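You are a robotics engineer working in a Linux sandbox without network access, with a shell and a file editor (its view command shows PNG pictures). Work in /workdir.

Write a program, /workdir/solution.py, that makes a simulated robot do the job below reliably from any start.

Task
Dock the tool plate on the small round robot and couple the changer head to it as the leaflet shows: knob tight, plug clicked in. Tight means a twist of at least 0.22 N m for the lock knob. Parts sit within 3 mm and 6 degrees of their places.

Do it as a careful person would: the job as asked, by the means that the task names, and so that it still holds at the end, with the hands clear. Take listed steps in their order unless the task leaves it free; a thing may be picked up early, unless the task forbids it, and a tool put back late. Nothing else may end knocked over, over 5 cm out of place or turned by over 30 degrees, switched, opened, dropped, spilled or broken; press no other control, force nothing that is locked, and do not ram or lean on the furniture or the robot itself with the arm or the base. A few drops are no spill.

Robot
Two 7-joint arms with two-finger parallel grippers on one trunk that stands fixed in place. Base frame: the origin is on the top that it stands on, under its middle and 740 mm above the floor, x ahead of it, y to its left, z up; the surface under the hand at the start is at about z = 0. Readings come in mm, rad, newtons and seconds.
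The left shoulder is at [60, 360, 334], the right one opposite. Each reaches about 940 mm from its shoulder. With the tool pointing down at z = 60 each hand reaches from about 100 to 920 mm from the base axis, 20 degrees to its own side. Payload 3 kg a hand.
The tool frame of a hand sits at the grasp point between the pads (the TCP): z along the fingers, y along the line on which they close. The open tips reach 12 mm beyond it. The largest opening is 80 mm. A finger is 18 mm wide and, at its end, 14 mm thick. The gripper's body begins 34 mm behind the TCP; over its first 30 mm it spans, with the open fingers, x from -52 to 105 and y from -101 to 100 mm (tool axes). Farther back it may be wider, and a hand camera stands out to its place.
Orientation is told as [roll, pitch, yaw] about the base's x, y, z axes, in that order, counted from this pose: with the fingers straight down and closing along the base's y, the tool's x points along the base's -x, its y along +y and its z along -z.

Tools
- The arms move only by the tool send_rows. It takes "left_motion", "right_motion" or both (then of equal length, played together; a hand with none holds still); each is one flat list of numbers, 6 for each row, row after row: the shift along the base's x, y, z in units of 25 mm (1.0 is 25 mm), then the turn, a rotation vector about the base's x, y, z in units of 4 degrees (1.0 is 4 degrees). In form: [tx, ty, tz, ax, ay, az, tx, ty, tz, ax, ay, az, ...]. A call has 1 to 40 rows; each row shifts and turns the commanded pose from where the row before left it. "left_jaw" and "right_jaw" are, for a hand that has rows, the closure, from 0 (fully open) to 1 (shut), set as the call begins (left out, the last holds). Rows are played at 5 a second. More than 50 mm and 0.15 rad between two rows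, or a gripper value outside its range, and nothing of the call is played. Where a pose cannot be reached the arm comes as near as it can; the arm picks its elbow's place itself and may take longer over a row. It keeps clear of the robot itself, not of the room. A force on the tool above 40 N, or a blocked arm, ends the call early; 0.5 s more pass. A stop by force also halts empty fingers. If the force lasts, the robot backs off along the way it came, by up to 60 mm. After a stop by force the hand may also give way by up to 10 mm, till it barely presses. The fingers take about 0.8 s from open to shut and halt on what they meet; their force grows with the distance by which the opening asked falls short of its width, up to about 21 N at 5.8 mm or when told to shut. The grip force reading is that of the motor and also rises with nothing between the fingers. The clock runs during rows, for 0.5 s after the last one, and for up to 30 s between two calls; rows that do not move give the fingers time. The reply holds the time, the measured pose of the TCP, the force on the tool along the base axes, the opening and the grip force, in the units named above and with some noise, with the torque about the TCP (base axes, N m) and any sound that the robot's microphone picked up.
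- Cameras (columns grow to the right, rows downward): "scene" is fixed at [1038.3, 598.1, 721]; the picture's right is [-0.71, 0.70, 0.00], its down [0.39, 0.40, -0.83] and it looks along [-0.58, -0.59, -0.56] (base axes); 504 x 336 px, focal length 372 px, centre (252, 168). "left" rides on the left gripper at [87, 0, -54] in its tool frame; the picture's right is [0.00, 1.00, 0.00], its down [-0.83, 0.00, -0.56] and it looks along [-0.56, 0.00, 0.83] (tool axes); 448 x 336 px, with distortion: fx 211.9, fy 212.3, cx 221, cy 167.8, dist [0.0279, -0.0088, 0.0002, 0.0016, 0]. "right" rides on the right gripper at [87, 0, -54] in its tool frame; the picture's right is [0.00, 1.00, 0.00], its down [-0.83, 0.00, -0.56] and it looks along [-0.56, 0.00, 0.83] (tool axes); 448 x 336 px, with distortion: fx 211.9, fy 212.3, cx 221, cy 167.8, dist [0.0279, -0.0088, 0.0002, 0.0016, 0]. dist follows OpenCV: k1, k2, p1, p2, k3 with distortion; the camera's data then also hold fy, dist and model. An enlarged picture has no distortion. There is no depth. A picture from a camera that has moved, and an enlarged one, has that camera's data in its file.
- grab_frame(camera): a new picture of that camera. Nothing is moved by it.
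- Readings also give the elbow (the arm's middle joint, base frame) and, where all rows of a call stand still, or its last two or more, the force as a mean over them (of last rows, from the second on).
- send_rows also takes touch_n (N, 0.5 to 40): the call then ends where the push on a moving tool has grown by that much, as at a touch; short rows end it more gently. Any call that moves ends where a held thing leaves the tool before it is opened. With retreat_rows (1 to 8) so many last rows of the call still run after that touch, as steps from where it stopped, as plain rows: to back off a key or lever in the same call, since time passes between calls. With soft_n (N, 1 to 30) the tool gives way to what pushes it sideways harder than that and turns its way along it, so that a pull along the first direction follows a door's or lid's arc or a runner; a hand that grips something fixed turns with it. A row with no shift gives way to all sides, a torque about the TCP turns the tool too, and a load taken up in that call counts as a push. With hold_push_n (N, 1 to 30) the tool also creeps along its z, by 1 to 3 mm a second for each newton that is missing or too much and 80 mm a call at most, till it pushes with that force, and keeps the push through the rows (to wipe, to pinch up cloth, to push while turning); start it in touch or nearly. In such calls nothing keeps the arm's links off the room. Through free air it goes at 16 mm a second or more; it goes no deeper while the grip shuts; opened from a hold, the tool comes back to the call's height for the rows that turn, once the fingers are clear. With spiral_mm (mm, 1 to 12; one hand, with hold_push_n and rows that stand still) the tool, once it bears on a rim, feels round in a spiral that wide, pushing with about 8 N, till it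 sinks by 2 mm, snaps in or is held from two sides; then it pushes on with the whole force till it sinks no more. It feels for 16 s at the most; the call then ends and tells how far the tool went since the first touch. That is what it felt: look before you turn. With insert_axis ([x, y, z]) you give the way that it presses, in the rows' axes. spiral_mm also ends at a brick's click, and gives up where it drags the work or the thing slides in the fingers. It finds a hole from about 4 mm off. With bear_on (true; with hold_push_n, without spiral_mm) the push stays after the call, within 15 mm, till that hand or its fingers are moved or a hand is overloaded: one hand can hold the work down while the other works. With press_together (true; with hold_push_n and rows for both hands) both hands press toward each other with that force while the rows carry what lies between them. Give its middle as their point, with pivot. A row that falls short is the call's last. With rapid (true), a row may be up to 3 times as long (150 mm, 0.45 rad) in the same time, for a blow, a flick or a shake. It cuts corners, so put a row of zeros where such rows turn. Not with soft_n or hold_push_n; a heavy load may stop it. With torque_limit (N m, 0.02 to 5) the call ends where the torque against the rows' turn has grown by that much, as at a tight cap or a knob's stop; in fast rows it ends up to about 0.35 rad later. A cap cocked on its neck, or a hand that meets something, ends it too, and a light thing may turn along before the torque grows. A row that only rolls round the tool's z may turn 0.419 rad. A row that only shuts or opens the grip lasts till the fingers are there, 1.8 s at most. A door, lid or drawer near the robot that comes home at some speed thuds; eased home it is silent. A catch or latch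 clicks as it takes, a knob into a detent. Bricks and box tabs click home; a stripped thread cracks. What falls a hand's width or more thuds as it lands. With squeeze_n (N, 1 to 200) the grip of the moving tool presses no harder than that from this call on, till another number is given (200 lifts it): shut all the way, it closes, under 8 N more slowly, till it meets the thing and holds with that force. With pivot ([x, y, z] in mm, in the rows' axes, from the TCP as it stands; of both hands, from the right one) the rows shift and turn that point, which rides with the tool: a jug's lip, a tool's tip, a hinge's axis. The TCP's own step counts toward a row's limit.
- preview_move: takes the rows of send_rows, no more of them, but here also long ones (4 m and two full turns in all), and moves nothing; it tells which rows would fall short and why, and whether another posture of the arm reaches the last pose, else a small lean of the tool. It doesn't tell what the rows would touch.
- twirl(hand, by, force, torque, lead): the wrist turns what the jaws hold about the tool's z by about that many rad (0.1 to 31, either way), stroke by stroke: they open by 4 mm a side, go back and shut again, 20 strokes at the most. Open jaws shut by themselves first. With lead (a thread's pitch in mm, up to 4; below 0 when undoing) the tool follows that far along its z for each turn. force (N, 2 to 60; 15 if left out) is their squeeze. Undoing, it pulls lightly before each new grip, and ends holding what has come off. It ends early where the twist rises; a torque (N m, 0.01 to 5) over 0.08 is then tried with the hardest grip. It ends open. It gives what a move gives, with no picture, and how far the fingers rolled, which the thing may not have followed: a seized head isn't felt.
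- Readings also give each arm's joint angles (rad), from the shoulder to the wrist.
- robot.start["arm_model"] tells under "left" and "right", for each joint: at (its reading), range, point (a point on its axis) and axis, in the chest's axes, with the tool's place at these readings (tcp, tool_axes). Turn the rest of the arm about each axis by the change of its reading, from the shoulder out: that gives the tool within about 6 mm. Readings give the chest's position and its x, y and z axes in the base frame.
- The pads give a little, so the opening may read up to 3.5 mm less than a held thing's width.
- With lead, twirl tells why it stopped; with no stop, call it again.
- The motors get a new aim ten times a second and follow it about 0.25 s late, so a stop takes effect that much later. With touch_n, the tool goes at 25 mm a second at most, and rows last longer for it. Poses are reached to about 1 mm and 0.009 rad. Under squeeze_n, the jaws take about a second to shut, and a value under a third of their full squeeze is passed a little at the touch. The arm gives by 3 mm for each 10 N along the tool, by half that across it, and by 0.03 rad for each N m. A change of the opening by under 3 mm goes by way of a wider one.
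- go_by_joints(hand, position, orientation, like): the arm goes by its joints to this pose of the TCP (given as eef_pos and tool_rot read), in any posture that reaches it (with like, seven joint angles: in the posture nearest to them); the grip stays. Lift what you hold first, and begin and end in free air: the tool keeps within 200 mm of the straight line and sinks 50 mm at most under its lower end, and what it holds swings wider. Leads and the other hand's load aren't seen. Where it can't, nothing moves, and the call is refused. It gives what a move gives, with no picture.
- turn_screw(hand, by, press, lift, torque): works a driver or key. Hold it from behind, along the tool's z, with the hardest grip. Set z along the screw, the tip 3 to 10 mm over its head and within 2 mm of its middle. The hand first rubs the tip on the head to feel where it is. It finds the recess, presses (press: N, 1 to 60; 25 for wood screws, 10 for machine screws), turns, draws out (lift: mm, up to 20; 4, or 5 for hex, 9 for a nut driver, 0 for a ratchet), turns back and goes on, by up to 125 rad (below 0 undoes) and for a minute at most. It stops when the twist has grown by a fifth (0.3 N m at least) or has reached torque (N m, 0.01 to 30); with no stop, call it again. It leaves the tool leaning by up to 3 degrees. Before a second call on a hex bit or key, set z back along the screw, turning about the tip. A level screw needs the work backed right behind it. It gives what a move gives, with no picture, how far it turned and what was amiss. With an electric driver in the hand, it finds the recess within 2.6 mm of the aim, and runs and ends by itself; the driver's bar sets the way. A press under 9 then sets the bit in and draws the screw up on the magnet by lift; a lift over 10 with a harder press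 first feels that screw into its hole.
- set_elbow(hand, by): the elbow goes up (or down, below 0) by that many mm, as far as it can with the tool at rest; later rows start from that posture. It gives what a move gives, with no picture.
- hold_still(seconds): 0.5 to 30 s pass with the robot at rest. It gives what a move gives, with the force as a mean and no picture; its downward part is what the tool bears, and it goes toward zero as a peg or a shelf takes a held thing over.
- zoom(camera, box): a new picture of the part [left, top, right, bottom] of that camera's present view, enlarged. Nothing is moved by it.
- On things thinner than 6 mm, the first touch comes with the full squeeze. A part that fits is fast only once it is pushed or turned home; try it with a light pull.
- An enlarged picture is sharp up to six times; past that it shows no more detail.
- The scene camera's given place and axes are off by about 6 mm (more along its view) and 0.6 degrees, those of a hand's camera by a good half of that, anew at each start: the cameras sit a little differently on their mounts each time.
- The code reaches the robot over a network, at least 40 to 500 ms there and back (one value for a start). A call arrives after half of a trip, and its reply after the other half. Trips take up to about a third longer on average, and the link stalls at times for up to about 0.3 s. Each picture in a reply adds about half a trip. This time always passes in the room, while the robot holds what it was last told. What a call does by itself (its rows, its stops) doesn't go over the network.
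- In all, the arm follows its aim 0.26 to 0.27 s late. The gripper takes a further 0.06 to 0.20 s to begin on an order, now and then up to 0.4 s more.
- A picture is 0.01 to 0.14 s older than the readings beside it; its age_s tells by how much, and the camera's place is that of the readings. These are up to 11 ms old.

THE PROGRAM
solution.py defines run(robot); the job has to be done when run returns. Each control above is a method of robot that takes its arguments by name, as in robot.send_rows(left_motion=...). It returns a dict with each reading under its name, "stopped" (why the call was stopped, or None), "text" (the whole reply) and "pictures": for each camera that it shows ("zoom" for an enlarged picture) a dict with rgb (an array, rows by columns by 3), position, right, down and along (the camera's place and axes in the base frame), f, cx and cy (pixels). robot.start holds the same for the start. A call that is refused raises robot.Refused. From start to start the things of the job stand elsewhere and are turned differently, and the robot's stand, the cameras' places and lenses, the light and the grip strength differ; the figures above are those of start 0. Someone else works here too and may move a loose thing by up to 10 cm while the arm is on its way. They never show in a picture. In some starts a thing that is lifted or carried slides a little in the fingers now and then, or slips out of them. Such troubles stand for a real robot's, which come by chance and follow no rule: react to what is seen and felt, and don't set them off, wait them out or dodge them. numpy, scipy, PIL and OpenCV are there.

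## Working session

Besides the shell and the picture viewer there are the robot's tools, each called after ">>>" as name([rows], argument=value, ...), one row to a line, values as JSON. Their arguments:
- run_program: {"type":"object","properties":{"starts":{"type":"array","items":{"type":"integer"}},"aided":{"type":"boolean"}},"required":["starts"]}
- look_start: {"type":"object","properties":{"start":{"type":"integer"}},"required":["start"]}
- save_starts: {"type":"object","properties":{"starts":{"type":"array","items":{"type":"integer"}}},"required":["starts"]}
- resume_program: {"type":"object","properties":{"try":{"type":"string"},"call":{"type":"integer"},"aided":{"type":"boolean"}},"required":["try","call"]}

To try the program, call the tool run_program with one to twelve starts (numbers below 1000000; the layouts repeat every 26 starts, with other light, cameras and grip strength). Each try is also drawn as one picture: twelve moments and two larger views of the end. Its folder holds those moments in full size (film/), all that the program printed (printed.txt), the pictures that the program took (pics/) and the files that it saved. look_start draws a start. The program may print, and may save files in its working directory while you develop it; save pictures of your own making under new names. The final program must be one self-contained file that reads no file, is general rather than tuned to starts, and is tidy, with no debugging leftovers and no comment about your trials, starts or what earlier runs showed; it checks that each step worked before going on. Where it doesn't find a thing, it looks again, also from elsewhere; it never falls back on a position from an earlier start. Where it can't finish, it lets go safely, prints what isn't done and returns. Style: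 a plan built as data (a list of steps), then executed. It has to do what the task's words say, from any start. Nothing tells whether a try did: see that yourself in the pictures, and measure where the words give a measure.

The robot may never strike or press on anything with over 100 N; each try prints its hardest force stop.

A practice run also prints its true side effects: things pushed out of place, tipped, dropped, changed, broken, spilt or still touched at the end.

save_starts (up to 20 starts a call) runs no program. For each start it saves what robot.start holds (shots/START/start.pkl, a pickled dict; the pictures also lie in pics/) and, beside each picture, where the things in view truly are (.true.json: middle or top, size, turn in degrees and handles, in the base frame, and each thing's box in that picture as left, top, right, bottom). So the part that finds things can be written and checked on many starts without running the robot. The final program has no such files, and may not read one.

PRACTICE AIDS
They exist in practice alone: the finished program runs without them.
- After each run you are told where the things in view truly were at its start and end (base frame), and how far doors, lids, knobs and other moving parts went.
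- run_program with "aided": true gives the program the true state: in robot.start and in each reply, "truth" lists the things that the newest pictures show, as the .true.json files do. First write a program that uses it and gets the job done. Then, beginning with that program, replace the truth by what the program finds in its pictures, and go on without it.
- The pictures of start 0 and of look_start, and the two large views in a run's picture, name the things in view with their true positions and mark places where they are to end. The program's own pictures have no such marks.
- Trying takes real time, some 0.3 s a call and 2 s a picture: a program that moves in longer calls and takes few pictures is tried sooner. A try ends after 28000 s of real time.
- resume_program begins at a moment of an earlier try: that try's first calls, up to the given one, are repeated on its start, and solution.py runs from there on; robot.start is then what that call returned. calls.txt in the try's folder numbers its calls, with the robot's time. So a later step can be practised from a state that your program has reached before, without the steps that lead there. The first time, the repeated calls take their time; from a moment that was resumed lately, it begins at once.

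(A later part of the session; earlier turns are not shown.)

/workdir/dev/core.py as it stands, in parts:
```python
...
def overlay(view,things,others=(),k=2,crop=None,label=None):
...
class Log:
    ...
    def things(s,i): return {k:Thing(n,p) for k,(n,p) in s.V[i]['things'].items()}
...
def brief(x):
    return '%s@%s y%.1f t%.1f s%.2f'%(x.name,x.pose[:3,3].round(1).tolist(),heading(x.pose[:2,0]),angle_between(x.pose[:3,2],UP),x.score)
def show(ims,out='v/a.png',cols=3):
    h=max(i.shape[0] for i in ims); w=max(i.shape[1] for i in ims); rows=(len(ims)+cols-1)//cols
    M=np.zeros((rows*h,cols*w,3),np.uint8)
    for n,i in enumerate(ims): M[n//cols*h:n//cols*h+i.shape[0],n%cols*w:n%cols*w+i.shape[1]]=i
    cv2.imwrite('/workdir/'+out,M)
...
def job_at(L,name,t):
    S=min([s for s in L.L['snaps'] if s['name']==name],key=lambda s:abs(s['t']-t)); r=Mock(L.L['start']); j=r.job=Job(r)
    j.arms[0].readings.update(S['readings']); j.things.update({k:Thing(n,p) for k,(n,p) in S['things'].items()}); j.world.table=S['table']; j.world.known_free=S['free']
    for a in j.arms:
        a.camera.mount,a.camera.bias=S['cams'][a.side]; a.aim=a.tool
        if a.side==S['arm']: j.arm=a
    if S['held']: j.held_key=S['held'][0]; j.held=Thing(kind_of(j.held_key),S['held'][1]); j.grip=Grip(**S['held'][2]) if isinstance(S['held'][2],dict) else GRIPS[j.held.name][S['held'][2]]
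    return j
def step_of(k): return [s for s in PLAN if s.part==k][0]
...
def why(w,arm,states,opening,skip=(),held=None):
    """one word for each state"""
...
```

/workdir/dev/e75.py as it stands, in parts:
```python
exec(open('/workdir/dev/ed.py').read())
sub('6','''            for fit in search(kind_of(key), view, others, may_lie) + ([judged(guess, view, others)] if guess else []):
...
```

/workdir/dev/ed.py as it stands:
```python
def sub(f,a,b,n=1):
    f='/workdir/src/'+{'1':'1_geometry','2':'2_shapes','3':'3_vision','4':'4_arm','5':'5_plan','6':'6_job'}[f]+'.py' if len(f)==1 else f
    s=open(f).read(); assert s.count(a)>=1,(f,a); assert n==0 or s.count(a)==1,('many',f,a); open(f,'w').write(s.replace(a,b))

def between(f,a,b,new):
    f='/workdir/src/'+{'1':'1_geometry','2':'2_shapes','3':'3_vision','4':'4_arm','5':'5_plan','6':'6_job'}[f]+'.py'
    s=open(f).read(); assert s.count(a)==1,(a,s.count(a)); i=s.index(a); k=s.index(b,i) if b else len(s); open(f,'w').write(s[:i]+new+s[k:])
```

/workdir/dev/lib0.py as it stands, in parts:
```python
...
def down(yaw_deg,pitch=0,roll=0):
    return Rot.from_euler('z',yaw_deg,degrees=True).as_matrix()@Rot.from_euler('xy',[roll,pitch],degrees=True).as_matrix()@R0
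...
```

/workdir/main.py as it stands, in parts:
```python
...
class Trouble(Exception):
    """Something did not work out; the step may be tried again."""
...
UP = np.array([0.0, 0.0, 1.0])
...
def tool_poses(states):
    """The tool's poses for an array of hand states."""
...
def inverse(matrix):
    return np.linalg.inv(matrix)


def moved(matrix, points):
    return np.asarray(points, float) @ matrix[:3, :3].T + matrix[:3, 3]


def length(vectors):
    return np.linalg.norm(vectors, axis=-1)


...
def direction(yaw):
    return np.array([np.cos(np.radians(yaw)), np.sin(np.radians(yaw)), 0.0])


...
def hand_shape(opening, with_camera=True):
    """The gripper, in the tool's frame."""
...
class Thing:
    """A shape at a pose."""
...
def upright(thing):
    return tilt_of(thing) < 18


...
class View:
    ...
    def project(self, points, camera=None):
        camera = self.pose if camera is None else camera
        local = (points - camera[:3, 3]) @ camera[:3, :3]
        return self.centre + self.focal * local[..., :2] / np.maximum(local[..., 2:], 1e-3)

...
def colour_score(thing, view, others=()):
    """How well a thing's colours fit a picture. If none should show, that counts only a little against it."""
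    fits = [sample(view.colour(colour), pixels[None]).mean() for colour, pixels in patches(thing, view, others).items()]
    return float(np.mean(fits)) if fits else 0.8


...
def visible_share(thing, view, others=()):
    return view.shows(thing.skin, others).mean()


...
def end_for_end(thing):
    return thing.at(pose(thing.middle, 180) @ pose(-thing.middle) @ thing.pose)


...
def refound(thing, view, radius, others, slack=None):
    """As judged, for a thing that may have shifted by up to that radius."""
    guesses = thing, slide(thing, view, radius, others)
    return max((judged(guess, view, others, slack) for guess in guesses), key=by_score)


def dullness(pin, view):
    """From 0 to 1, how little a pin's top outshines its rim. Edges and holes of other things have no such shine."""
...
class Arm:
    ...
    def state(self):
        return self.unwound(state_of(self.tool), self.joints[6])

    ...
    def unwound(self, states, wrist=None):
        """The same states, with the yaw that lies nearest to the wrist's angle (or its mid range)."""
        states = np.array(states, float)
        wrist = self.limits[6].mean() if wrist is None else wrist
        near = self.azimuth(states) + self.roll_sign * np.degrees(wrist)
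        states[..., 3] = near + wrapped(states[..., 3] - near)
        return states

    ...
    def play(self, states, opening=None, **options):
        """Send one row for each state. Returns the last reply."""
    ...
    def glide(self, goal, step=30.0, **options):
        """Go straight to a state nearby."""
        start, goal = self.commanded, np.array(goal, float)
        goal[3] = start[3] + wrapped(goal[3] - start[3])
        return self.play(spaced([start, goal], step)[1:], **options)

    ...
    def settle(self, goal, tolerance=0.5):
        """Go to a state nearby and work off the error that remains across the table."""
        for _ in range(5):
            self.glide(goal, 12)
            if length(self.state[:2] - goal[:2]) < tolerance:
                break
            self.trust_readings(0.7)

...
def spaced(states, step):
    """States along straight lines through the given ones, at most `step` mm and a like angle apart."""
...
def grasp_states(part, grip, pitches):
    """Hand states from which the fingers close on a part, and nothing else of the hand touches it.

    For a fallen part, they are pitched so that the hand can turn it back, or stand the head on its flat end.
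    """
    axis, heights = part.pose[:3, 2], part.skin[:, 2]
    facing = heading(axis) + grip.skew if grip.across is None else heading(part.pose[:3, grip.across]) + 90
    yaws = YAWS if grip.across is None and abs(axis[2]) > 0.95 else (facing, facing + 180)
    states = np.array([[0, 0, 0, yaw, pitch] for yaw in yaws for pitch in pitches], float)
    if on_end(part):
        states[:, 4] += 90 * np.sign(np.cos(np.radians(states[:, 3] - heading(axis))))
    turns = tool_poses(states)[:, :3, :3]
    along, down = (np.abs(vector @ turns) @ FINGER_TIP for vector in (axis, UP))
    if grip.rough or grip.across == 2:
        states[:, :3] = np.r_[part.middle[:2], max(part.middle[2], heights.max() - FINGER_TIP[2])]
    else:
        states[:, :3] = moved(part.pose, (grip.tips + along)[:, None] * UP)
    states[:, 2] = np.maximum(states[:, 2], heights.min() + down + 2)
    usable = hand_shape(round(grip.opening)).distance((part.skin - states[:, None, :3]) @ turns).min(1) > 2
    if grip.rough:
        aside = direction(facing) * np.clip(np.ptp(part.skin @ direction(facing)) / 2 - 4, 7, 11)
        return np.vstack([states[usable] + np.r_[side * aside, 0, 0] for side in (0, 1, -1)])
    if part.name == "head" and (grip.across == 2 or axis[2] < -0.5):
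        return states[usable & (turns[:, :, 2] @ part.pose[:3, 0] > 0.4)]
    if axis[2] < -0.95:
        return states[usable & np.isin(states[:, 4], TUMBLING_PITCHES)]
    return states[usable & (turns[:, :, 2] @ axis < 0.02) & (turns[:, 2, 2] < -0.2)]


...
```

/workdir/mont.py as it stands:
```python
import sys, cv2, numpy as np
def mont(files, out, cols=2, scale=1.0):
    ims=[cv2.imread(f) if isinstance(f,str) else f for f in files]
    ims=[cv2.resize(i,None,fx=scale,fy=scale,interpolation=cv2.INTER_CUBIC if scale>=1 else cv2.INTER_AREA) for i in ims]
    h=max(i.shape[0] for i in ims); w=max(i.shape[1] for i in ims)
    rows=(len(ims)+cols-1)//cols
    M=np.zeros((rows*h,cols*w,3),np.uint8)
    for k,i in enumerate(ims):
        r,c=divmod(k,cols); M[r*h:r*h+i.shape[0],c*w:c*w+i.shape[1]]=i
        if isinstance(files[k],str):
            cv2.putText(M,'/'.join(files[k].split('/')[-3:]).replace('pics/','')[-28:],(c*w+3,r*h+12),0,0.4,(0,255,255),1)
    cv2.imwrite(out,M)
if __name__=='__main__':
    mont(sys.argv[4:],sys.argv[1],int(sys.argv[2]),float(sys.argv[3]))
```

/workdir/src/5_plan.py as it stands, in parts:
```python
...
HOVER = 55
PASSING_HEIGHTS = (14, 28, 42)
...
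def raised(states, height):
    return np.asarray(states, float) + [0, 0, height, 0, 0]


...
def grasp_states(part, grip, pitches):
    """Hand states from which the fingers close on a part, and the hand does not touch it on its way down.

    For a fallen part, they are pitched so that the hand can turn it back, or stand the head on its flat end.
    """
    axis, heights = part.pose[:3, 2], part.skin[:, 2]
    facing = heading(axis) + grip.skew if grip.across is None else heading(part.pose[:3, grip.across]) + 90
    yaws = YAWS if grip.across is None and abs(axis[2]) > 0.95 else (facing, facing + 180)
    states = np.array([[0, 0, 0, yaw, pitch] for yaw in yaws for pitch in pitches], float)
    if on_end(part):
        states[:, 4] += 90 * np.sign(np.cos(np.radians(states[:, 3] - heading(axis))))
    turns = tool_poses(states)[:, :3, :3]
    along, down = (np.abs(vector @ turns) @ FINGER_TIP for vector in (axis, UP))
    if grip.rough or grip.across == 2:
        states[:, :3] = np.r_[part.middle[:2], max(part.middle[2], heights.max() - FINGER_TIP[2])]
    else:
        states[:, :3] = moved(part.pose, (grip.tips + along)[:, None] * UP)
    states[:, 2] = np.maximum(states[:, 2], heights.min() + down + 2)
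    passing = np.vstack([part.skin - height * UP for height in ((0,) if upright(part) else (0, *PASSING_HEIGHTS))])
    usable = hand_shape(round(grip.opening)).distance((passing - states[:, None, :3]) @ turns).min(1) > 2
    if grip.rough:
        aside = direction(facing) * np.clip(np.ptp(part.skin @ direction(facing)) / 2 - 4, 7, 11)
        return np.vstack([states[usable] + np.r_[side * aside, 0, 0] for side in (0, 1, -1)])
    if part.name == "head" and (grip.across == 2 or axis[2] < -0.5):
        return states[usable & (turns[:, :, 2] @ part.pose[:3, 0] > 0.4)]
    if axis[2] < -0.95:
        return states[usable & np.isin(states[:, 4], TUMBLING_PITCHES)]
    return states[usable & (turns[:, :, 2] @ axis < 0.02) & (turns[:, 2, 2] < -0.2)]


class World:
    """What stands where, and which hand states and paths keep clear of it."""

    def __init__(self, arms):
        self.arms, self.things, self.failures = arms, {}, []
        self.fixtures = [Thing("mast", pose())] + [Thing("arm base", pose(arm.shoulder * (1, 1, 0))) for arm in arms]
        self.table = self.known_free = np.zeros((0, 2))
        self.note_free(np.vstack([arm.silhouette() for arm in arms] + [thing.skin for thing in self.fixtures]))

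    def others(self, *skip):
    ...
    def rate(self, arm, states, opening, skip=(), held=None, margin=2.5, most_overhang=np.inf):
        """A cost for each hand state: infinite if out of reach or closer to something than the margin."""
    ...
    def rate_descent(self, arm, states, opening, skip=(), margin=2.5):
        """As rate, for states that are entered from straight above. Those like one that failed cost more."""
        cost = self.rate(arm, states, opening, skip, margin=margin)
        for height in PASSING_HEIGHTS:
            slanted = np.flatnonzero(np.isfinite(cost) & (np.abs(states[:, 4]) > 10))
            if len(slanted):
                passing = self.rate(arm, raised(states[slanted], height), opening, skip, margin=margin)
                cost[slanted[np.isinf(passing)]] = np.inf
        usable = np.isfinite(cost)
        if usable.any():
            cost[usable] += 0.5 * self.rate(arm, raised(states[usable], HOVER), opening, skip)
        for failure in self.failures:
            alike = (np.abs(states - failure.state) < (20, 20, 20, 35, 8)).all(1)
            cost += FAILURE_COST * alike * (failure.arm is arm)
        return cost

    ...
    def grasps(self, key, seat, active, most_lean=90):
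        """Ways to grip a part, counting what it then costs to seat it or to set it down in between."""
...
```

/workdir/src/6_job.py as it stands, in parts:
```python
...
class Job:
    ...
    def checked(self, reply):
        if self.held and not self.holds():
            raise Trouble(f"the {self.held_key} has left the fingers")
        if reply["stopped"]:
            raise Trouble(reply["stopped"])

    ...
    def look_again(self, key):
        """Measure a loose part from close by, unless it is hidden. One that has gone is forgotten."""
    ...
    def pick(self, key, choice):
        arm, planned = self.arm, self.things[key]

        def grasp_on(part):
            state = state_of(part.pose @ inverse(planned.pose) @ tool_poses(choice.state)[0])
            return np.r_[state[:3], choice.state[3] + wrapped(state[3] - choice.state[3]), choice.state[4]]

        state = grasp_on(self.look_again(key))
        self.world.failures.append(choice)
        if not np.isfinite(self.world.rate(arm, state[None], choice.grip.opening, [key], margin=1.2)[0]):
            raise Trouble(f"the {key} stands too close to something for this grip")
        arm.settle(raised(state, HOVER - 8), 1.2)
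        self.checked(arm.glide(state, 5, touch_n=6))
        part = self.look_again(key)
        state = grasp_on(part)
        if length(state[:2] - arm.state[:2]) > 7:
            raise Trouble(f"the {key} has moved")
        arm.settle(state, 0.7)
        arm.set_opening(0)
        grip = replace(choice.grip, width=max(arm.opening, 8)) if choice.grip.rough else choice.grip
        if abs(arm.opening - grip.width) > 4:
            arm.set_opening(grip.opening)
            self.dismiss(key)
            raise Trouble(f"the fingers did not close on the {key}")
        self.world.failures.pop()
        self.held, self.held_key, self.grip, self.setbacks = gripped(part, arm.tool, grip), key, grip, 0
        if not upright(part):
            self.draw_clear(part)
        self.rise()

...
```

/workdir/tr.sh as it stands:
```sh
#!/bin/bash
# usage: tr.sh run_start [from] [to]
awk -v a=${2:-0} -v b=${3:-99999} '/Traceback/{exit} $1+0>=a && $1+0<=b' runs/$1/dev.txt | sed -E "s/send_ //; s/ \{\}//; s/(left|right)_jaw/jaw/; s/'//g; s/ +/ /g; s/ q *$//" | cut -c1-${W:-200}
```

```bash
cd /workdir; cat > /tmp/e.py <<'E'
exec(open('/workdir/dev/ed.py').read())
sub('5','''    passing = np.vstack([part.skin - height * UP for height in ((0,) if upright(part) else (0, *PASSING_HEIGHTS))])
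    usable = hand_shape(round(grip.opening)).distance((passing - states[:, None, :3]) @ turns).min(1) > 2
''','''    usable = hand_shape(round(grip.opening)).distance((part.skin - states[:, None, :3]) @ turns).min(1) > 2
''')
sub('5','''and the hand does not touch it on its way down.
''','''and nothing else of the hand touches it.
''')
sub('5','''class World:
''','''def entry_to(part, state, opening):
    """Where the hand comes down for a grip: farther back, if the part overhangs the place of the fingers."""
    passing, tool = np.vstack([part.skin - height * UP for height in PASSING_HEIGHTS]), tool_poses(state)[0]
    for distance in (0, 15, 25, 35):
        shift = -distance * np.sign(state[4]) * direction(state[3] + 180)
        if hand_shape(round(opening)).distance(moved(inverse(tool), passing - shift)).min() > 2 + distance / 5:
            return state + np.r_[shift, 0, 0]
    return state


class World:
''')
sub('5','''-distance * np.sign(state[4]) * direction(state[3] + 180)''','''distance * np.sign(state[4]) * direction(state[3])''')
sub('6','''        state = grasp_on(self.look_again(key))
        self.world.failures.append(choice)
        if not np.isfinite(self.world.rate(arm, state[None], choice.grip.opening, [key], margin=1.2)[0]):
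            raise Trouble(f"the {key} stands too close to something for this grip")
        arm.settle(raised(state, HOVER - 8), 1.2)
        self.checked(arm.glide(state, 5, touch_n=6))
''','''        state = grasp_on(self.look_again(key))
        way = np.array([entry_to(self.things[key], state, choice.opening), state])
        self.world.failures.append(choice)
        if not np.isfinite(self.world.rate(arm, way, choice.opening, [key], margin=1.2)).all():
            raise Trouble(f"the {key} stands too close to something for this grip")
        arm.settle(raised(way[0], HOVER - 8), 1.2)
        self.checked(arm.play(spaced([raised(way[0], HOVER - 8), *way], 5)[1:], touch_n=6))
''')
E
python3 /tmp/e.py; cat > /tmp/a.py <<'E'
exec(open('/workdir/dev/core.py').read())
L=Log('036_start46')
j=job_at(L,'pick',281)
C=j.grasps(step_of('plate'),j.world)
for c in C[:8]: print('  ',c.arm.side,round(c.cost),c.state.round(),entry_to(j.things['plate'],c.state,c.opening).round(),c.direct, why(j.world,c.arm,entry_to(j.things['plate'],c.state,c.opening)[None],c.opening,['plate']))
# regression: over all logged picks, how often is the entry displaced / the best choice changed
import os
n=0
for run in sorted(os.listdir('runs')):
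    if run[:3] not in('032','034','035','036') or not os.path.exists('runs/%s/log.pkl'%run): continue
    L=Log(run); lines=[l for l in open('runs/%s/dev.txt'%run) if re.match(r'\s*[\d.]+\s+pick ',l)] if 're' in dir() else None
    import re
    lines=[re.match(r'\s*([\d.]+)\s+pick (.*?) (left|right) c(\d+) (\[.*?\])',l) for l in open('runs/%s/dev.txt'%run)]
    for m in filter(None,lines):
        j=job_at(L,'pick',float(m[1])); k=m[2]; part=j.things[k]
        if upright(part) and abs(eval(m[5])[4])<10: 
            continue
        t=time.time(); C=j.grasps(step_of(k),j.world); n+=1
        if not C: print(run,m[1],k,'NONE was',m[4],m[5]); continue
        c=C[0]; e=length((entry_to(part,c.state,c.opening)-c.state)[:3])
        if e>0 or c.cost>float(m[4])+10: print(run,m[1],k,brief(part),'was',m[4],m[5],'now',round(c.cost),c.state.round(),'entry',e,'%.1fs'%(time.time()-t))
print(n)
E
python3 /tmp/a.py 2>&1 | cut -c1-220 | head -50
```

```text
   right 102 [189.  58.  17.  59.  50.] [202.  79.  17.  59.  50.] False floor2
   right 102 [188.  57.  17.  59.  43.] [201.  78.  17.  59.  43.] False floor2
   right 103 [187.  56.  17.  59.  36.] [201.  77.  17.  59.  36.] False floor2
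   left 116 [189.  58.  17.  59.  50.] [202.  79.  17.  59.  50.] False floor2
   left 117 [188.  57.  17.  59.  43.] [201.  78.  17.  59.  43.] False floor2
   left 117 [187.  56.  17.  59.  36.] [201.  77.  17.  59.  36.] False floor2
035_start76 535.5 pin 2 NONE was 168 [423.0, 91.0, 17.0, 93.0, 30.0]
036_start46 281.4 plate plate@[172.5, 31.5, 31.8] y-31.5 t122.0 s0.00 was 103 [189.0, 58.0, 17.0, 59.0, 50.0] now 102 [189.  58.  17.  59.  50.] entry 25.000000000000004 0.1s
036_start46 288.3 plate plate@[173.0, 31.6, 31.8] y-31.5 t122.0 s0.00 was 103 [188.0, 56.0, 17.0, 58.0, 36.0] now 102 [189.  58.  17.  58.  50.] entry 25.0 0.1s
036_start46 333.0 plate plate@[172.7, 31.1, 31.8] y-31.6 t122.0 s0.00 was 116 [189.0, 57.0, 17.0, 58.0, 50.0] now 104 [189.  57.  17.  58.  50.] entry 24.999999999999996 0.1s
036_start46 339.4 plate plate@[172.7, 31.9, 31.8] y-31.7 t122.0 s0.00 was 105 [188.0, 56.0, 17.0, 58.0, 36.0] now 104 [189.  58.  17.  58.  50.] entry 24.999999999999996 0.1s
036_start46 345.9 plate plate@[172.5, 31.5, 31.8] y-31.9 t122.0 s0.00 was 154 [189.0, 58.0, 17.0, 58.0, 50.0] now 104 [189.  58.  17.  58.  50.] entry 24.999999999999996 0.1s
036_start46 353.3 plate plate@[172.5, 31.1, 31.8] y-31.6 t122.0 s0.00 was 155 [188.0, 56.0, 17.0, 58.0, 36.0] now 104 [189.  57.  17.  58.  50.] entry 25.0 0.1s
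036_start46 371.8 plate plate@[172.2, 30.5, 31.8] y-31.8 t122.0 s0.00 was 163 [188.0, 57.0, 17.0, 58.0, 50.0] now 102 [188.  57.  17.  58.  50.] entry 25.0 0.1s
036_start46 379.3 plate plate@[173.2, 31.3, 31.8] y-31.6 t122.0 s0.00 was 153 [188.0, 56.0, 17.0, 58.0, 36.0] now 102 [189.  58.  17.  58.  50.] entry 25.000000000000004 0.1s
036_start46 385.9 plate plate@[172.7, 30.8, 31.8] y-31.9 t122.0 s0.00 was 202 [189.0, 57.0, 17.0, 58.0, 50.0] now 102 [189.  57.  17.  58.  50.] entry 24.999999999999996 0.1s
036_start46 393.4 plate plate@[172.8, 30.4, 31.8] y-32.0 t122.0 s0.00 was 203 [188.0, 55.0, 17.0, 58.0, 36.0] now 102 [189.  56.  17.  58.  50.] entry 25.000000000000004 0.1s
036_start46 410.7 plate plate@[172.2, 30.3, 31.8] y-31.8 t122.0 s0.00 was 215 [188.0, 56.0, 17.0, 58.0, 50.0] now 104 [188.  56.  17.  58.  50.] entry 24.99999999999999 0.1s
036_start48 779.2 pin 2 NONE was 165 [454.0, -37.0, 117.0, -91.0, -36.0]
117
```

```bash
cd /workdir; W=150 ./tr.sh 035_start76 535 550 | grep -vE "go_by| pic " | head -14; W=150 ./tr.sh 036_start48 779 795 | grep -vE "go_by| pic " | head -14; cat > /tmp/a.py <<'E'
exec(open('/workdir/dev/core.py').read())
for run,t,st in (('035_start76',535.5,[423.0, 91.0, 17.0, 93.0, 30.0]),('036_start48',779.2,[454.0, -37.0, 117.0, -91.0, -36.0])):
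    L=Log(run); j=job_at(L,'pick',t); print(brief(j.things['pin 2']), brief(j.things['plate']))
    S=j.arm.unwound([raised(st,h) for h in (0,14,28,42,55)])
    for o in (32,45,55): print(o,why(j.world,j.arm,S,o,['pin 2']))
E
python3 /tmp/a.py
```

```text
 535.5 => approach left c168 [423.0, 91.0, 17.0, 93.0, 30.0] w19.096862223441917 dFalse cpu 0.1
 535.5 pick pin 2 left c168 [423.0, 91.0, 17.0, 93.0, 30.0] w19.096862223441917 dFalse
 535.5 look_again pin 2
 535.5 => look_again pin@[425.7, 119.4, 6.0] y-11.9 t90.0 s0.92 cpu 0.1
 535.5 l 1 [422.3, 92.1, 63.5] [-0.1, 30.0, 93.2] F [0.1, 0.2, 0.0] w 39.5
 537.4 l 1 [423.4, 92.3, 63.5] [-0.1, 30.0, 93.2] F [-0.8, 0.8, 0.4] w 39.5
 538.6 l 10 {touch_n: 6} [425.3, 92.7, 17.1] [-0.1, 30.1, 93.3] F [-0.8, 0.3, 0.6] w 39.5
 541.6 look_again pin 2
 541.6 => look_again pin@[425.7, 119.4, 6.0] y-11.9 t90.0 s0.92 cpu 0.0
 541.6 l 1 [424.4, 92.4, 17.3] [-0.1, 30.0, 93.2] F [0.7, -0.1, 0.3] w 39.5
 543.5 l 1 [423.7, 91.5, 17.4] [-0.1, 30.0, 92.7] F [0.5, 1.1, -0.4] w 39.5
 544.6 l 3 {jaw: 1.0} [424.0, 91.4, 17.0] [-0.1, 30.0, 92.6] F [1.5, -1.5, 2.6] w 10.4
 546.6 l 3 [424.4, 92.1, 70.1] [-0.1, 30.0, 92.7] F [-0.1, 0.4, 0.0] w 10.4
 548.2 set_down pin 2
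 779.2 => approach left c165 [454.0, -37.0, 117.0, -91.0, -36.0] w12.0 dFalse cpu 0.1
 779.2 pick pin 2 left c165 [454.0, -37.0, 117.0, -91.0, -36.0] w12.0 dFalse
 779.2 look_again pin 2
 779.2 TROUBLE look_again the pin 2 lies the other way round
 779.2 TROUBLE pick the pin 2 lies the other way round
 779.2 TROUBLE fetch the pin 2 lies the other way round
 779.2 TROUBLE line_up the pin 2 lies the other way round
 779.2 TROUBLE set_in the pin 2 lies the other way round
 779.2 recover
 779.2 l 6 {touch_n: 15} [453.4, -37.9, 227.4] [-0.2, -36.2, -91.3] F [0.6, 1.0, 0.3] w 31.7
 782.4 set_in pin 2
 782.4 line_up pin 2
 782.4 fetch pin 2
 782.4 find pin 2
pin@[425.6, 119.6, 6.0] y-11.7 t90.0 s0.00 plate@[428.8, -50.3, 124.0] y-89.8 t0.0 s0.00
32 floor2 hand-round robot2 hand-round robot3 hand-round robot4 hand-round robot5
45 floor2 hand-round robot4 hand-round robot4 hand-round robot6 hand-round robot7
55 floor2 hand-round robot4 hand-round robot6 hand-round robot7 hand-round robot7
pin@[454.1, -29.8, 106.0] y-1.4 t90.0 s0.00 plate@[449.6, -81.0, 124.0] y-179.9 t0.0 s0.00
32 hand-round robot2 hand-plate3 hand-plate2 hand-plate13 hand-plate21
45 hand-round robot2 hand-plate3 hand-plate2 hand-plate13 hand-plate22
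55 hand-round robot3 hand-plate3 hand-plate2 hand-plate13 hand-plate22
```

```bash
cd /workdir; cat > /tmp/e.py <<'E'
exec(open('/workdir/dev/ed.py').read())
sub('5','''raised(states[slanted], height), opening, skip, margin=margin)''','''raised(states[slanted], height), opening, skip, margin=0.3)''')
E
python3 /tmp/e.py; cat runs/036_start48/printed.txt | cut -c1-120; W=150 ./tr.sh 036_start48 280 780 | grep -E "inspect|TROUBLE (find|checked|approach)|recover" | head -70
```

```text
blue post: done
forced drop orange post [ 658. -171.  240.]
orange post: forced
orange post: done
plate: done
pin 1: done
forced drop pin 2 [459. -36. 240.]
pin 2: forced
pin 2: the pin 2 is not to be seen
pin 2: the pin 2 is not to be seen
pin 2: the pin 2 lies the other way round
pin 2: done
head: the head has left the fingers
head: done
knob: the knob has left the fingers
forced drop knob [542.  54. 216.]
knob: forced
knob: tightened with 0.37 N m
knob: done
forced drop plug [611. -22. 145.]
plug: forced
plug: done
The job is done.
cpu 221 s 321 MB
 316.8 TROUBLE approach forced
 316.8 recover
 316.8 inspect pin 2 pin@[429.6, -96.0, 128.0] y-179.9 t0.0 s0.00
 319.3 => inspect NOT THERE cpu 2.0
 324.9 inspect pin 2 pin@[452.7, -28.0, 106.0] y1.8 t90.0 s0.54
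 333.2 => inspect NOT THERE cpu 1.3
 333.2 inspect pin 2 pin@[596.2, -115.5, 106.0] y-87.8 t90.0 s0.48
 336.2 => inspect NOT THERE cpu 0.4
 341.7 inspect pin 2 pin@[225.4, -114.5, -0.0] y0.0 t0.0 s0.44
 358.5 => inspect NOT THERE cpu 0.2
 358.5 inspect pin 2 pin@[362.1, -276.3, -0.0] y0.0 t0.0 s0.40
 364.6 => inspect NOT THERE cpu 0.3
 364.6 inspect pin 2 pin@[153.4, -112.7, 0.0] y0.0 t0.0 s0.40
 367.0 => inspect NOT THERE cpu 0.3
 367.0 inspect pin 2 pin@[199.8, -109.4, 0.0] y0.0 t0.0 s0.37
 368.8 => inspect NOT THERE cpu 0.2
 422.3 inspect pin 2 pin@[634.3, -18.1, 18.0] y0.0 t0.0 s0.36
 428.8 => inspect NOT THERE cpu 0.5
 446.1 inspect pin 2 pin@[308.2, -539.1, 6.0] y91.7 t90.0 s0.38
 446.1 => inspect NOT THERE cpu 0.0
 516.9 TROUBLE find the pin 2 is not to be seen
 516.9 recover
 516.9 inspect pin 2 pin@[429.6, -96.0, 128.0] y-179.9 t0.0 s0.00
 533.6 => inspect NOT THERE cpu 1.5
 539.2 inspect pin 2 pin@[452.9, -28.2, 106.0] y1.5 t90.0 s0.56
 547.1 => inspect NOT THERE cpu 1.2
 547.1 inspect pin 2 pin@[594.3, -119.2, 106.0] y-96.5 t90.0 s0.51
 550.0 => inspect NOT THERE cpu 0.3
 553.9 inspect pin 2 pin@[231.5, -107.6, -0.0] y0.0 t0.0 s0.55
 563.4 => inspect NOT THERE cpu 0.2
 573.7 inspect pin 2 pin@[631.0, -93.0, 18.0] y0.0 t0.0 s0.50
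 580.9 => inspect NOT THERE cpu 0.5
 599.1 inspect pin 2 pin@[625.3, -21.0, 18.0] y0.0 t0.0 s0.42
 609.3 => inspect NOT THERE cpu 0.6
 612.0 inspect pin 2 pin@[411.8, -258.2, -0.0] y0.0 t0.0 s0.35
 620.8 => inspect NOT THERE cpu 0.5
 620.8 inspect pin 2 pin@[641.8, -235.3, 0.0] y0.0 t0.0 s0.33
 623.4 => inspect NOT THERE cpu 0.3
 665.3 inspect pin 2 pin@[308.6, -538.3, 6.0] y90.5 t90.0 s0.43
 665.3 => inspect NOT THERE cpu 0.0
 705.4 inspect pin 2 pin@[1099.1, -62.4, 6.0] y179.7 t90.0 s0.53
 705.4 => inspect NOT THERE cpu 0.0
 740.5 inspect pin 2 pin@[375.5, -443.9, -0.0] y0.0 t0.0 s0.34
 740.5 => inspect NOT THERE cpu 0.0
 740.5 TROUBLE find the pin 2 is not to be seen
 740.5 recover
 740.5 inspect pin 2 pin@[429.6, -96.0, 128.0] y-179.9 t0.0 s0.00
 757.1 => inspect NOT THERE cpu 1.6
 762.9 inspect pin 2 pin@[453.7, -65.8, 106.0] y179.3 t90.0 s0.67
 771.0 => inspect pin@[454.1, -29.8, 106.0] y-1.4 t90.0 s0.79 cpu 0.9
 779.2 recover
```

```bash
cd /workdir; sed -n 215,440p src/3_vision.py
```

```text
    """Fit a thing's edges to pictures. Its score is the share of edges found where they should be.

    `slack` tells how far it may shift along and turn about `axes` (the base's if left out);
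    `mount_slack` does the same for the camera's mount, which is then corrected too.
    """
    frame = np.eye(4) if axes is None else axes.copy()
    frame[:3, 3] = thing.middle
    before, after = frame, inverse(frame) @ thing.pose
    slack = np.r_[slack, mount_slack].astype(float)
    free, values, mount = slack > 0, np.zeros(12), views[0].camera.mount.copy()
    for reach in reaches:
        current, matches = thing.at(before @ nudge(values[:6]) @ after), []
        for view in views:
            points, pixels, normals = outline(current, view, others)
            if len(points):
                shifts, weights = nearest_edges(view, pixels, normals, reach)
                matches.append((view, points, pixels + shifts[:, None] * normals, normals, weights))
        if sum(len(match[1]) for match in matches) < 12:
            return Thing(thing.name, thing.pose, thing.shape)

        def misses():
            placed, shift = before @ nudge(values[:6]) @ after, values[6:] if free[6:].any() else None
            return np.concatenate([
                ((view.project(moved(placed, points), None if shift is None else view.given @ nudge(mount + shift))
                  - found) * normals).sum(1) for view, points, found, normals, _ in matches])

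        def residuals(guess):
            values[free] = guess
            miss = misses() / (reach / 4)
            return np.r_[np.sqrt(weights * np.log1p(miss ** 2)) * np.sign(miss), 2 * guess / slack[free]]

        weights = np.concatenate([match[4] for match in matches])
        values[free] = least_squares(residuals, values[free] + 1e-3, x_scale=slack[free], max_nfev=12,
                                     diff_step=None).x
        if free[6:].any():
            views[0].camera.mount[:] = mount + values[6:]
    score = float(np.mean(weights * np.exp(-0.5 * misses() ** 2)))
    return Thing(thing.name, before @ nudge(values[:6]) @ after, thing.shape, score)


def slide(thing, view, radius, others=()):
    """Slide a thing over its level, by up to about that radius, to where its edges and colours fit best."""
    while view.scale(thing.middle) * min(thing.shape.radius, 70) > 42:
        view = view.halved()
    points, pixels, normals = outline(thing, view, others)
    colours = patches(thing, view, others)
    if len(pixels) < 12 or not colours:
        return Thing(thing.name, thing.pose, thing.shape)
    anchor = moved(thing.pose, points.mean(0))
    reach = int(np.clip(radius * view.scale(anchor), 2, 24))

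    def gathered(maps, layers, at):
        padded = np.pad(maps, ((0, 0), (reach, reach), (reach, reach)))
        windows = sliding_window_view(padded, (2 * reach + 1,) * 2, axis=(1, 2))
        return windows[layers, at[:, 1].round().astype(int), at[:, 0].round().astype(int)].mean(0)

    fit = gathered(view.edge_maps(), (heading(normals) / 22.5).round().astype(int) % 8, pixels)
    fit = fit * (0.15 + np.mean([gathered(view.colour(name)[None], 0, at) for name, at in colours.items()], axis=0))
    around = surround(thing, view) if abs(thing.skin[:, 2].min()) < 11 else []
    if len(around):
        fit *= 0.2 + 0.8 * gathered(view.colour("table")[None], 0, around)
    best = np.array(np.unravel_index(fit.argmax(), fit.shape))[::-1] - reach
    shift = view.at_height(view.project(anchor) + best, anchor[2]) - anchor
    return Thing(thing.name, pose(shift) @ thing.pose, thing.shape, float(fit.max()))


def judged(thing, view, others=(), slack=None):
    """Fit a thing that stands on a level to a picture, and score it by its edges and colours."""
    spin = 0 if thing.name in ROUND_PARTS and not on_edge(thing) else 6
    reach = max(2.5, view.scale(thing.middle) * min(thing.shape.radius, 70) / 12)
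    thing = refine(thing, [view], slack or [4, 4, 0, 0, 0, spin], others, reaches=(reach, reach / 2 + 1, 2))
    thing.score *= 0.2 + 0.8 * colour_score(thing, view, others)
    around = surround(thing, view, others) if abs(thing.skin[:, 2].min()) < 11 else []
    if len(around):
        thing.score *= ramp(sample(view.colour("table"), around[None]).mean(), -0.1, 0.7)
    return thing


def fit_in_hand(part, view, tool):
    """Fit a held part to a picture: as it was gripped or, if that fits clearly better, slid down or swung."""
    spin, fits = 0 if part.name in ROUND_PARTS else 1.5, []
    for swing in (0, -8, 8, -16, 16, -25, 25):
        swung = tool @ pose(pitch=swing) @ inverse(tool) @ part.pose
        guesses = best_first(slide(part.at(pose(-sunk * UP) @ swung), view.halved(), 4)
                             for sunk in range(0, 17, 4 if swing else 2))
        for guess in guesses[:1] if swing else [part, *guesses[:4]]:
            slack = [1.5, 0.5, 0.4 if guess is part else 1.5, 0.4, 4 if swing else 1, spin]
            fits.append(refine(guess, [view], slack, axes=tool, reaches=(6, 4, 2)))

    def merit(fit):
        drift = moved(fit.pose @ inverse(part.pose), tool[:3, 3]) - tool[:3, 3]
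        doubt = 0.06 * ramp(abs(drift[2]), 0.5, 2) + 0.05 * max(drift[2] - 1, 0)
        doubt += 0.012 * length(drift[:2]) + 0.02 * abs(drift @ tool[:3, 1])
        return fit.score - doubt - 0.005 * angle_between(fit.pose[:3, 2], part.pose[:3, 2])

    return max(fits, key=merit)


def visible_share(thing, view, others=()):
    return view.shows(thing.skin, others).mean()


def seeds(view, solid, others):
    """Pixels at which a blob of a solid's colour and size stands out, the clearest first."""
    span, coarse = np.sort(np.ptp(solid.corners, axis=0))[1] * view.scale(view.at_height(view.size / 2, 0)), view
    while span > 20:
        span, coarse = span / 2, coarse.halved()
    plain = solid.colour == "steel"
    image = coarse.oddness(2 * span + 2) if plain else coarse.colour(solid.colour)
    blob = blurred(image, 0.3 * span + 0.3) - (1.3 if plain else 0.8) * blurred(image, 1.3 * span + 1)
    peaks = np.argwhere((blob == cv2.dilate(blob, np.ones((int(span) | 1,) * 2))) & (blob > 0.08))
    for pixel in peaks[np.argsort(-blob[tuple(peaks.T)])][:40, ::-1] * view.focal / coarse.focal:
        level = level_under(view, pixel, 6, others)
        spot = view.at_height(pixel, level + 6)
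        if length(spot[:2]) < 1300 and view.shows(spot[None], others)[0]:
            yield pixel, level


def rest_poses(name, tips=(np.eye(4),)):
    """Poses at which a thing touches a level, tipped in these ways and facing every way."""
    turns = []
    for tip in tips:
        sweep = 1 if name in ROUND_PARTS and abs(tip[2, 2]) > 0.99 else 180 if name == "holder" else 360
        turns += [pose(yaw=yaw) @ tip for yaw in range(0, sweep, 9 if tip[2, 2] > 0.99 else 12)]
    return [pose(-moved(turn, SHAPES[name].corners)[:, 2].min() * UP) @ turn for turn in turns]


def end_for_end(thing):
    return thing.at(pose(thing.middle, 180) @ pose(-thing.middle) @ thing.pose)


def likely_poses(name, view, solid, site, rests):
    """The two rest poses that best explain the blob of a thing's solid."""
    (pixel, level), guesses = site, []
    for rest in rests:
        anchor = moved(rest, solid.corners.mean(0))
        guess = Thing(name, pose(view.at_height(pixel, level + anchor[2]) - anchor) @ rest)
        guesses.append(slide(guess, view, 0.3 * guess.shape.radius + 8))
    return best_first(guess for guess in guesses if guess.score > 0.15)[:2]


def judged_leaning(thing, view, others):
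    """As judged, for a thing whose height and tilt are known only roughly."""
    for _ in range(4):
        thing = judged(thing, view, others, [8] * 6)
    return thing


def search(name, view, others=(), may_lie=False):
    """Things of this kind that a picture seems to show. Those that lie or lean have to fit a little better."""
    shape, found = SHAPES[name], []
    solid = max(shape.solids, key=lambda each: (each.colour in HUES, bool(each.colour), each.hull.volume))
    large_others = [other for other in others if other.shape.radius > 0.6 * shape.radius]
    leans = [tipped([68]), tipped([112])] if name in ROUND_PARTS else [tipped(rolls=LEANS), tipped(pitches=LEANS)]
    site_count = 3 if solid.colour in HUES else 24 if may_lie and name == "pin" else 8
    for site in itertools.islice(seeds(view, solid, large_others), site_count):
        fits = [judged(guess, view, others) for guess in likely_poses(name, view, solid, site, rest_poses(name))]
        for tip in FALLEN.get(name, tipped([90])) if may_lie else ():
            guesses = likely_poses(name, view, solid, site, rest_poses(name, [tip]))
            fits += [doubted(judged(guess, view, others), 0.06) for guess in guesses + list(map(end_for_end, guesses))]
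        for tips in leans if may_lie and name != "pin" and all(fit.score < 0.65 for fit in fits) else ():
            fits += [doubted(judged_leaning(guess, view, others), 0.12)
                     for guess in likely_poses(name, view, solid, site, rest_poses(name, tips))]
        for fit in fits:
            clash = any(other.distance(fit.skin).min() < -6 or other.distance(fit.middle) < 3 for other in large_others)
            if not clash and visible_share(fit, view, others) > 0.55:
                found.append(fit)
    return found


def refound(thing, view, radius, others, slack=None):
    """As judged, for a thing that may have shifted by up to that radius."""
    guesses = thing, slide(thing, view, radius, others)
    return max((judged(guess, view, others, slack) for guess in guesses), key=by_score)


def dullness(pin, view):
    """From 0 to 1, how little a pin's top outshines its rim. Edges and holes of other things have no such shine."""
    points, normals = moved(pin.pose, pin.shape.faces[:, :3]), pin.shape.faces[:, 3:] @ pin.pose[:3, :3].T
    facing = (normals * unit(view.eye - points)).sum(1)
    light = np.log(sample(view.rgb, view.project(points)[None])[0].mean(1) + 8)
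    top, rim = light[(facing > 0.35) & (normals[:, 2] > 0.7)], light[np.abs(facing) < 0.5]
    return float(ramp(np.percentile(top, 80) - np.percentile(rim, 75), 0.27, 0.07)) if len(top) and len(rim) else 1.0


def tip_ahead(pin, view):
    """A lying pin, turned end for end if its patch of colour tapers the other way. Its edges are too faint to tell."""
    axis = pin.pose[:3, 2]
    across, along = np.mgrid[-11:11.1:0.5, -25:25.1:0.5][..., None]
    points = pin.middle + along * axis + across * unit(np.cross(axis, view.eye - pin.middle))
    chroma = sample(view.chroma, view.project(points))
    tinge = length(chroma - np.median(chroma[[0, -1]], axis=(0, 1))).astype(np.float32)
    stencil = ramp(-pin.distance(points), -0.4, 1.0)[5:-5, 8:-8]
    ahead, behind = (cv2.matchTemplate(tinge, each, cv2.TM_CCOEFF_NORMED).max() for each in (stencil, stencil[:, ::-1]))
    return pin if ahead > behind else end_for_end(pin)


def level_under(view, pixel, height, others):
    """The height of the surface that bears what is seen at a pixel: the table, or a flat top over it."""
    levels = [0.0]
    for other in others:
        top = FLAT_TOPS.get(other.name)
        if top and other.distance(view.at_height(pixel, top + height) - (height + 2) * UP) < 0:
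            levels.append(top)
    return max(levels)


def table_region(view):
    """The outlines, as pixels, of the large table-coloured areas."""
    mask = cv2.morphologyEx((view.colour("table") > 0.5).astype(np.uint8), cv2.MORPH_OPEN, np.ones((5, 5)))
    outlines = cv2.findContours(mask, cv2.RETR_LIST, cv2.CHAIN_APPROX_NONE)[0]
    return [each for each in outlines if cv2.contourArea(each) > 0.015 * mask.size]


def find_drums(view):
    """Where the round robot's body may stand in a wide picture, whichever way it faces."""
    borders = table_region(view)
    if not borders:
        return []
    table = view.at_height(np.vstack(borders)[:, 0], 0)[:, :2]
    low, high = np.maximum(table.min(0), -1100), np.minimum(table.max(0), 1100)
    places = [np.array([x, y, 0]) for x in np.arange(low[0], high[0], 80) for y in np.arange(low[1], high[1], 80)]
    guesses = [Thing("drum", pose(place)) for place in places]
    guesses = best_first(slide(guess, view, 50) for guess in guesses if visible_share(guess, view) > 0.7)
    return [judged(guess, view, slack=[10, 10, 0, 0, 0, 0]) for guess in guesses[:4]]
```

```bash
cd /workdir; cat > /tmp/a.py <<'E'
exec(open('/workdir/dev/core.py').read())
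L=Log('036_start48'); ims=[]
pin=Thing('pin',job_at(L,'pick',779).things['pin 2'].pose)
for i,v in enumerate(L.V):
    if 'inspect' in str(v['tag']) and v['tool'] is not None:
        view=L.view(i); px=view.project(pin.middle)
        if 'pin 1' in v['things'] and v['things']['pin 1'][1][2,3]>100 and length(px-view.size/2)<60:
            T=L.things(i); others=[t for k,t in T.items() if k!='pin 2']
            f=refound(pin,view,5,others); g=refound(end_for_end(pin),view,5,others)
            print(i,brief(f),round(dullness(f,view),2),brief(g),round(dullness(g,view),2),visible_share(pin,view,others), colour_score(f,view,others))
            ims.append(overlay(view,[f],others,k=1,label=str(i)))
show(ims,cols=3)
E
python3 /tmp/a.py
```

```text
52 pin@[453.9, -30.1, 106.0] y-0.5 t90.0 s0.63 0.63 pin@[453.4, -65.5, 106.0] y179.2 t90.0 s0.89 0.35 0.5675675675675675 0.9905101656913757
100 pin@[453.8, -30.0, 106.0] y0.1 t90.0 s0.66 0.88 pin@[453.7, -65.6, 106.0] y179.7 t90.0 s0.90 0.4 0.5585585585585585 0.9803063273429871
148 pin@[452.2, -29.9, 106.0] y0.4 t90.0 s0.54 1.0 pin@[453.1, -65.7, 106.0] y178.5 t90.0 s0.79 0.4 0.5405405405405406 0.9627480506896973
```

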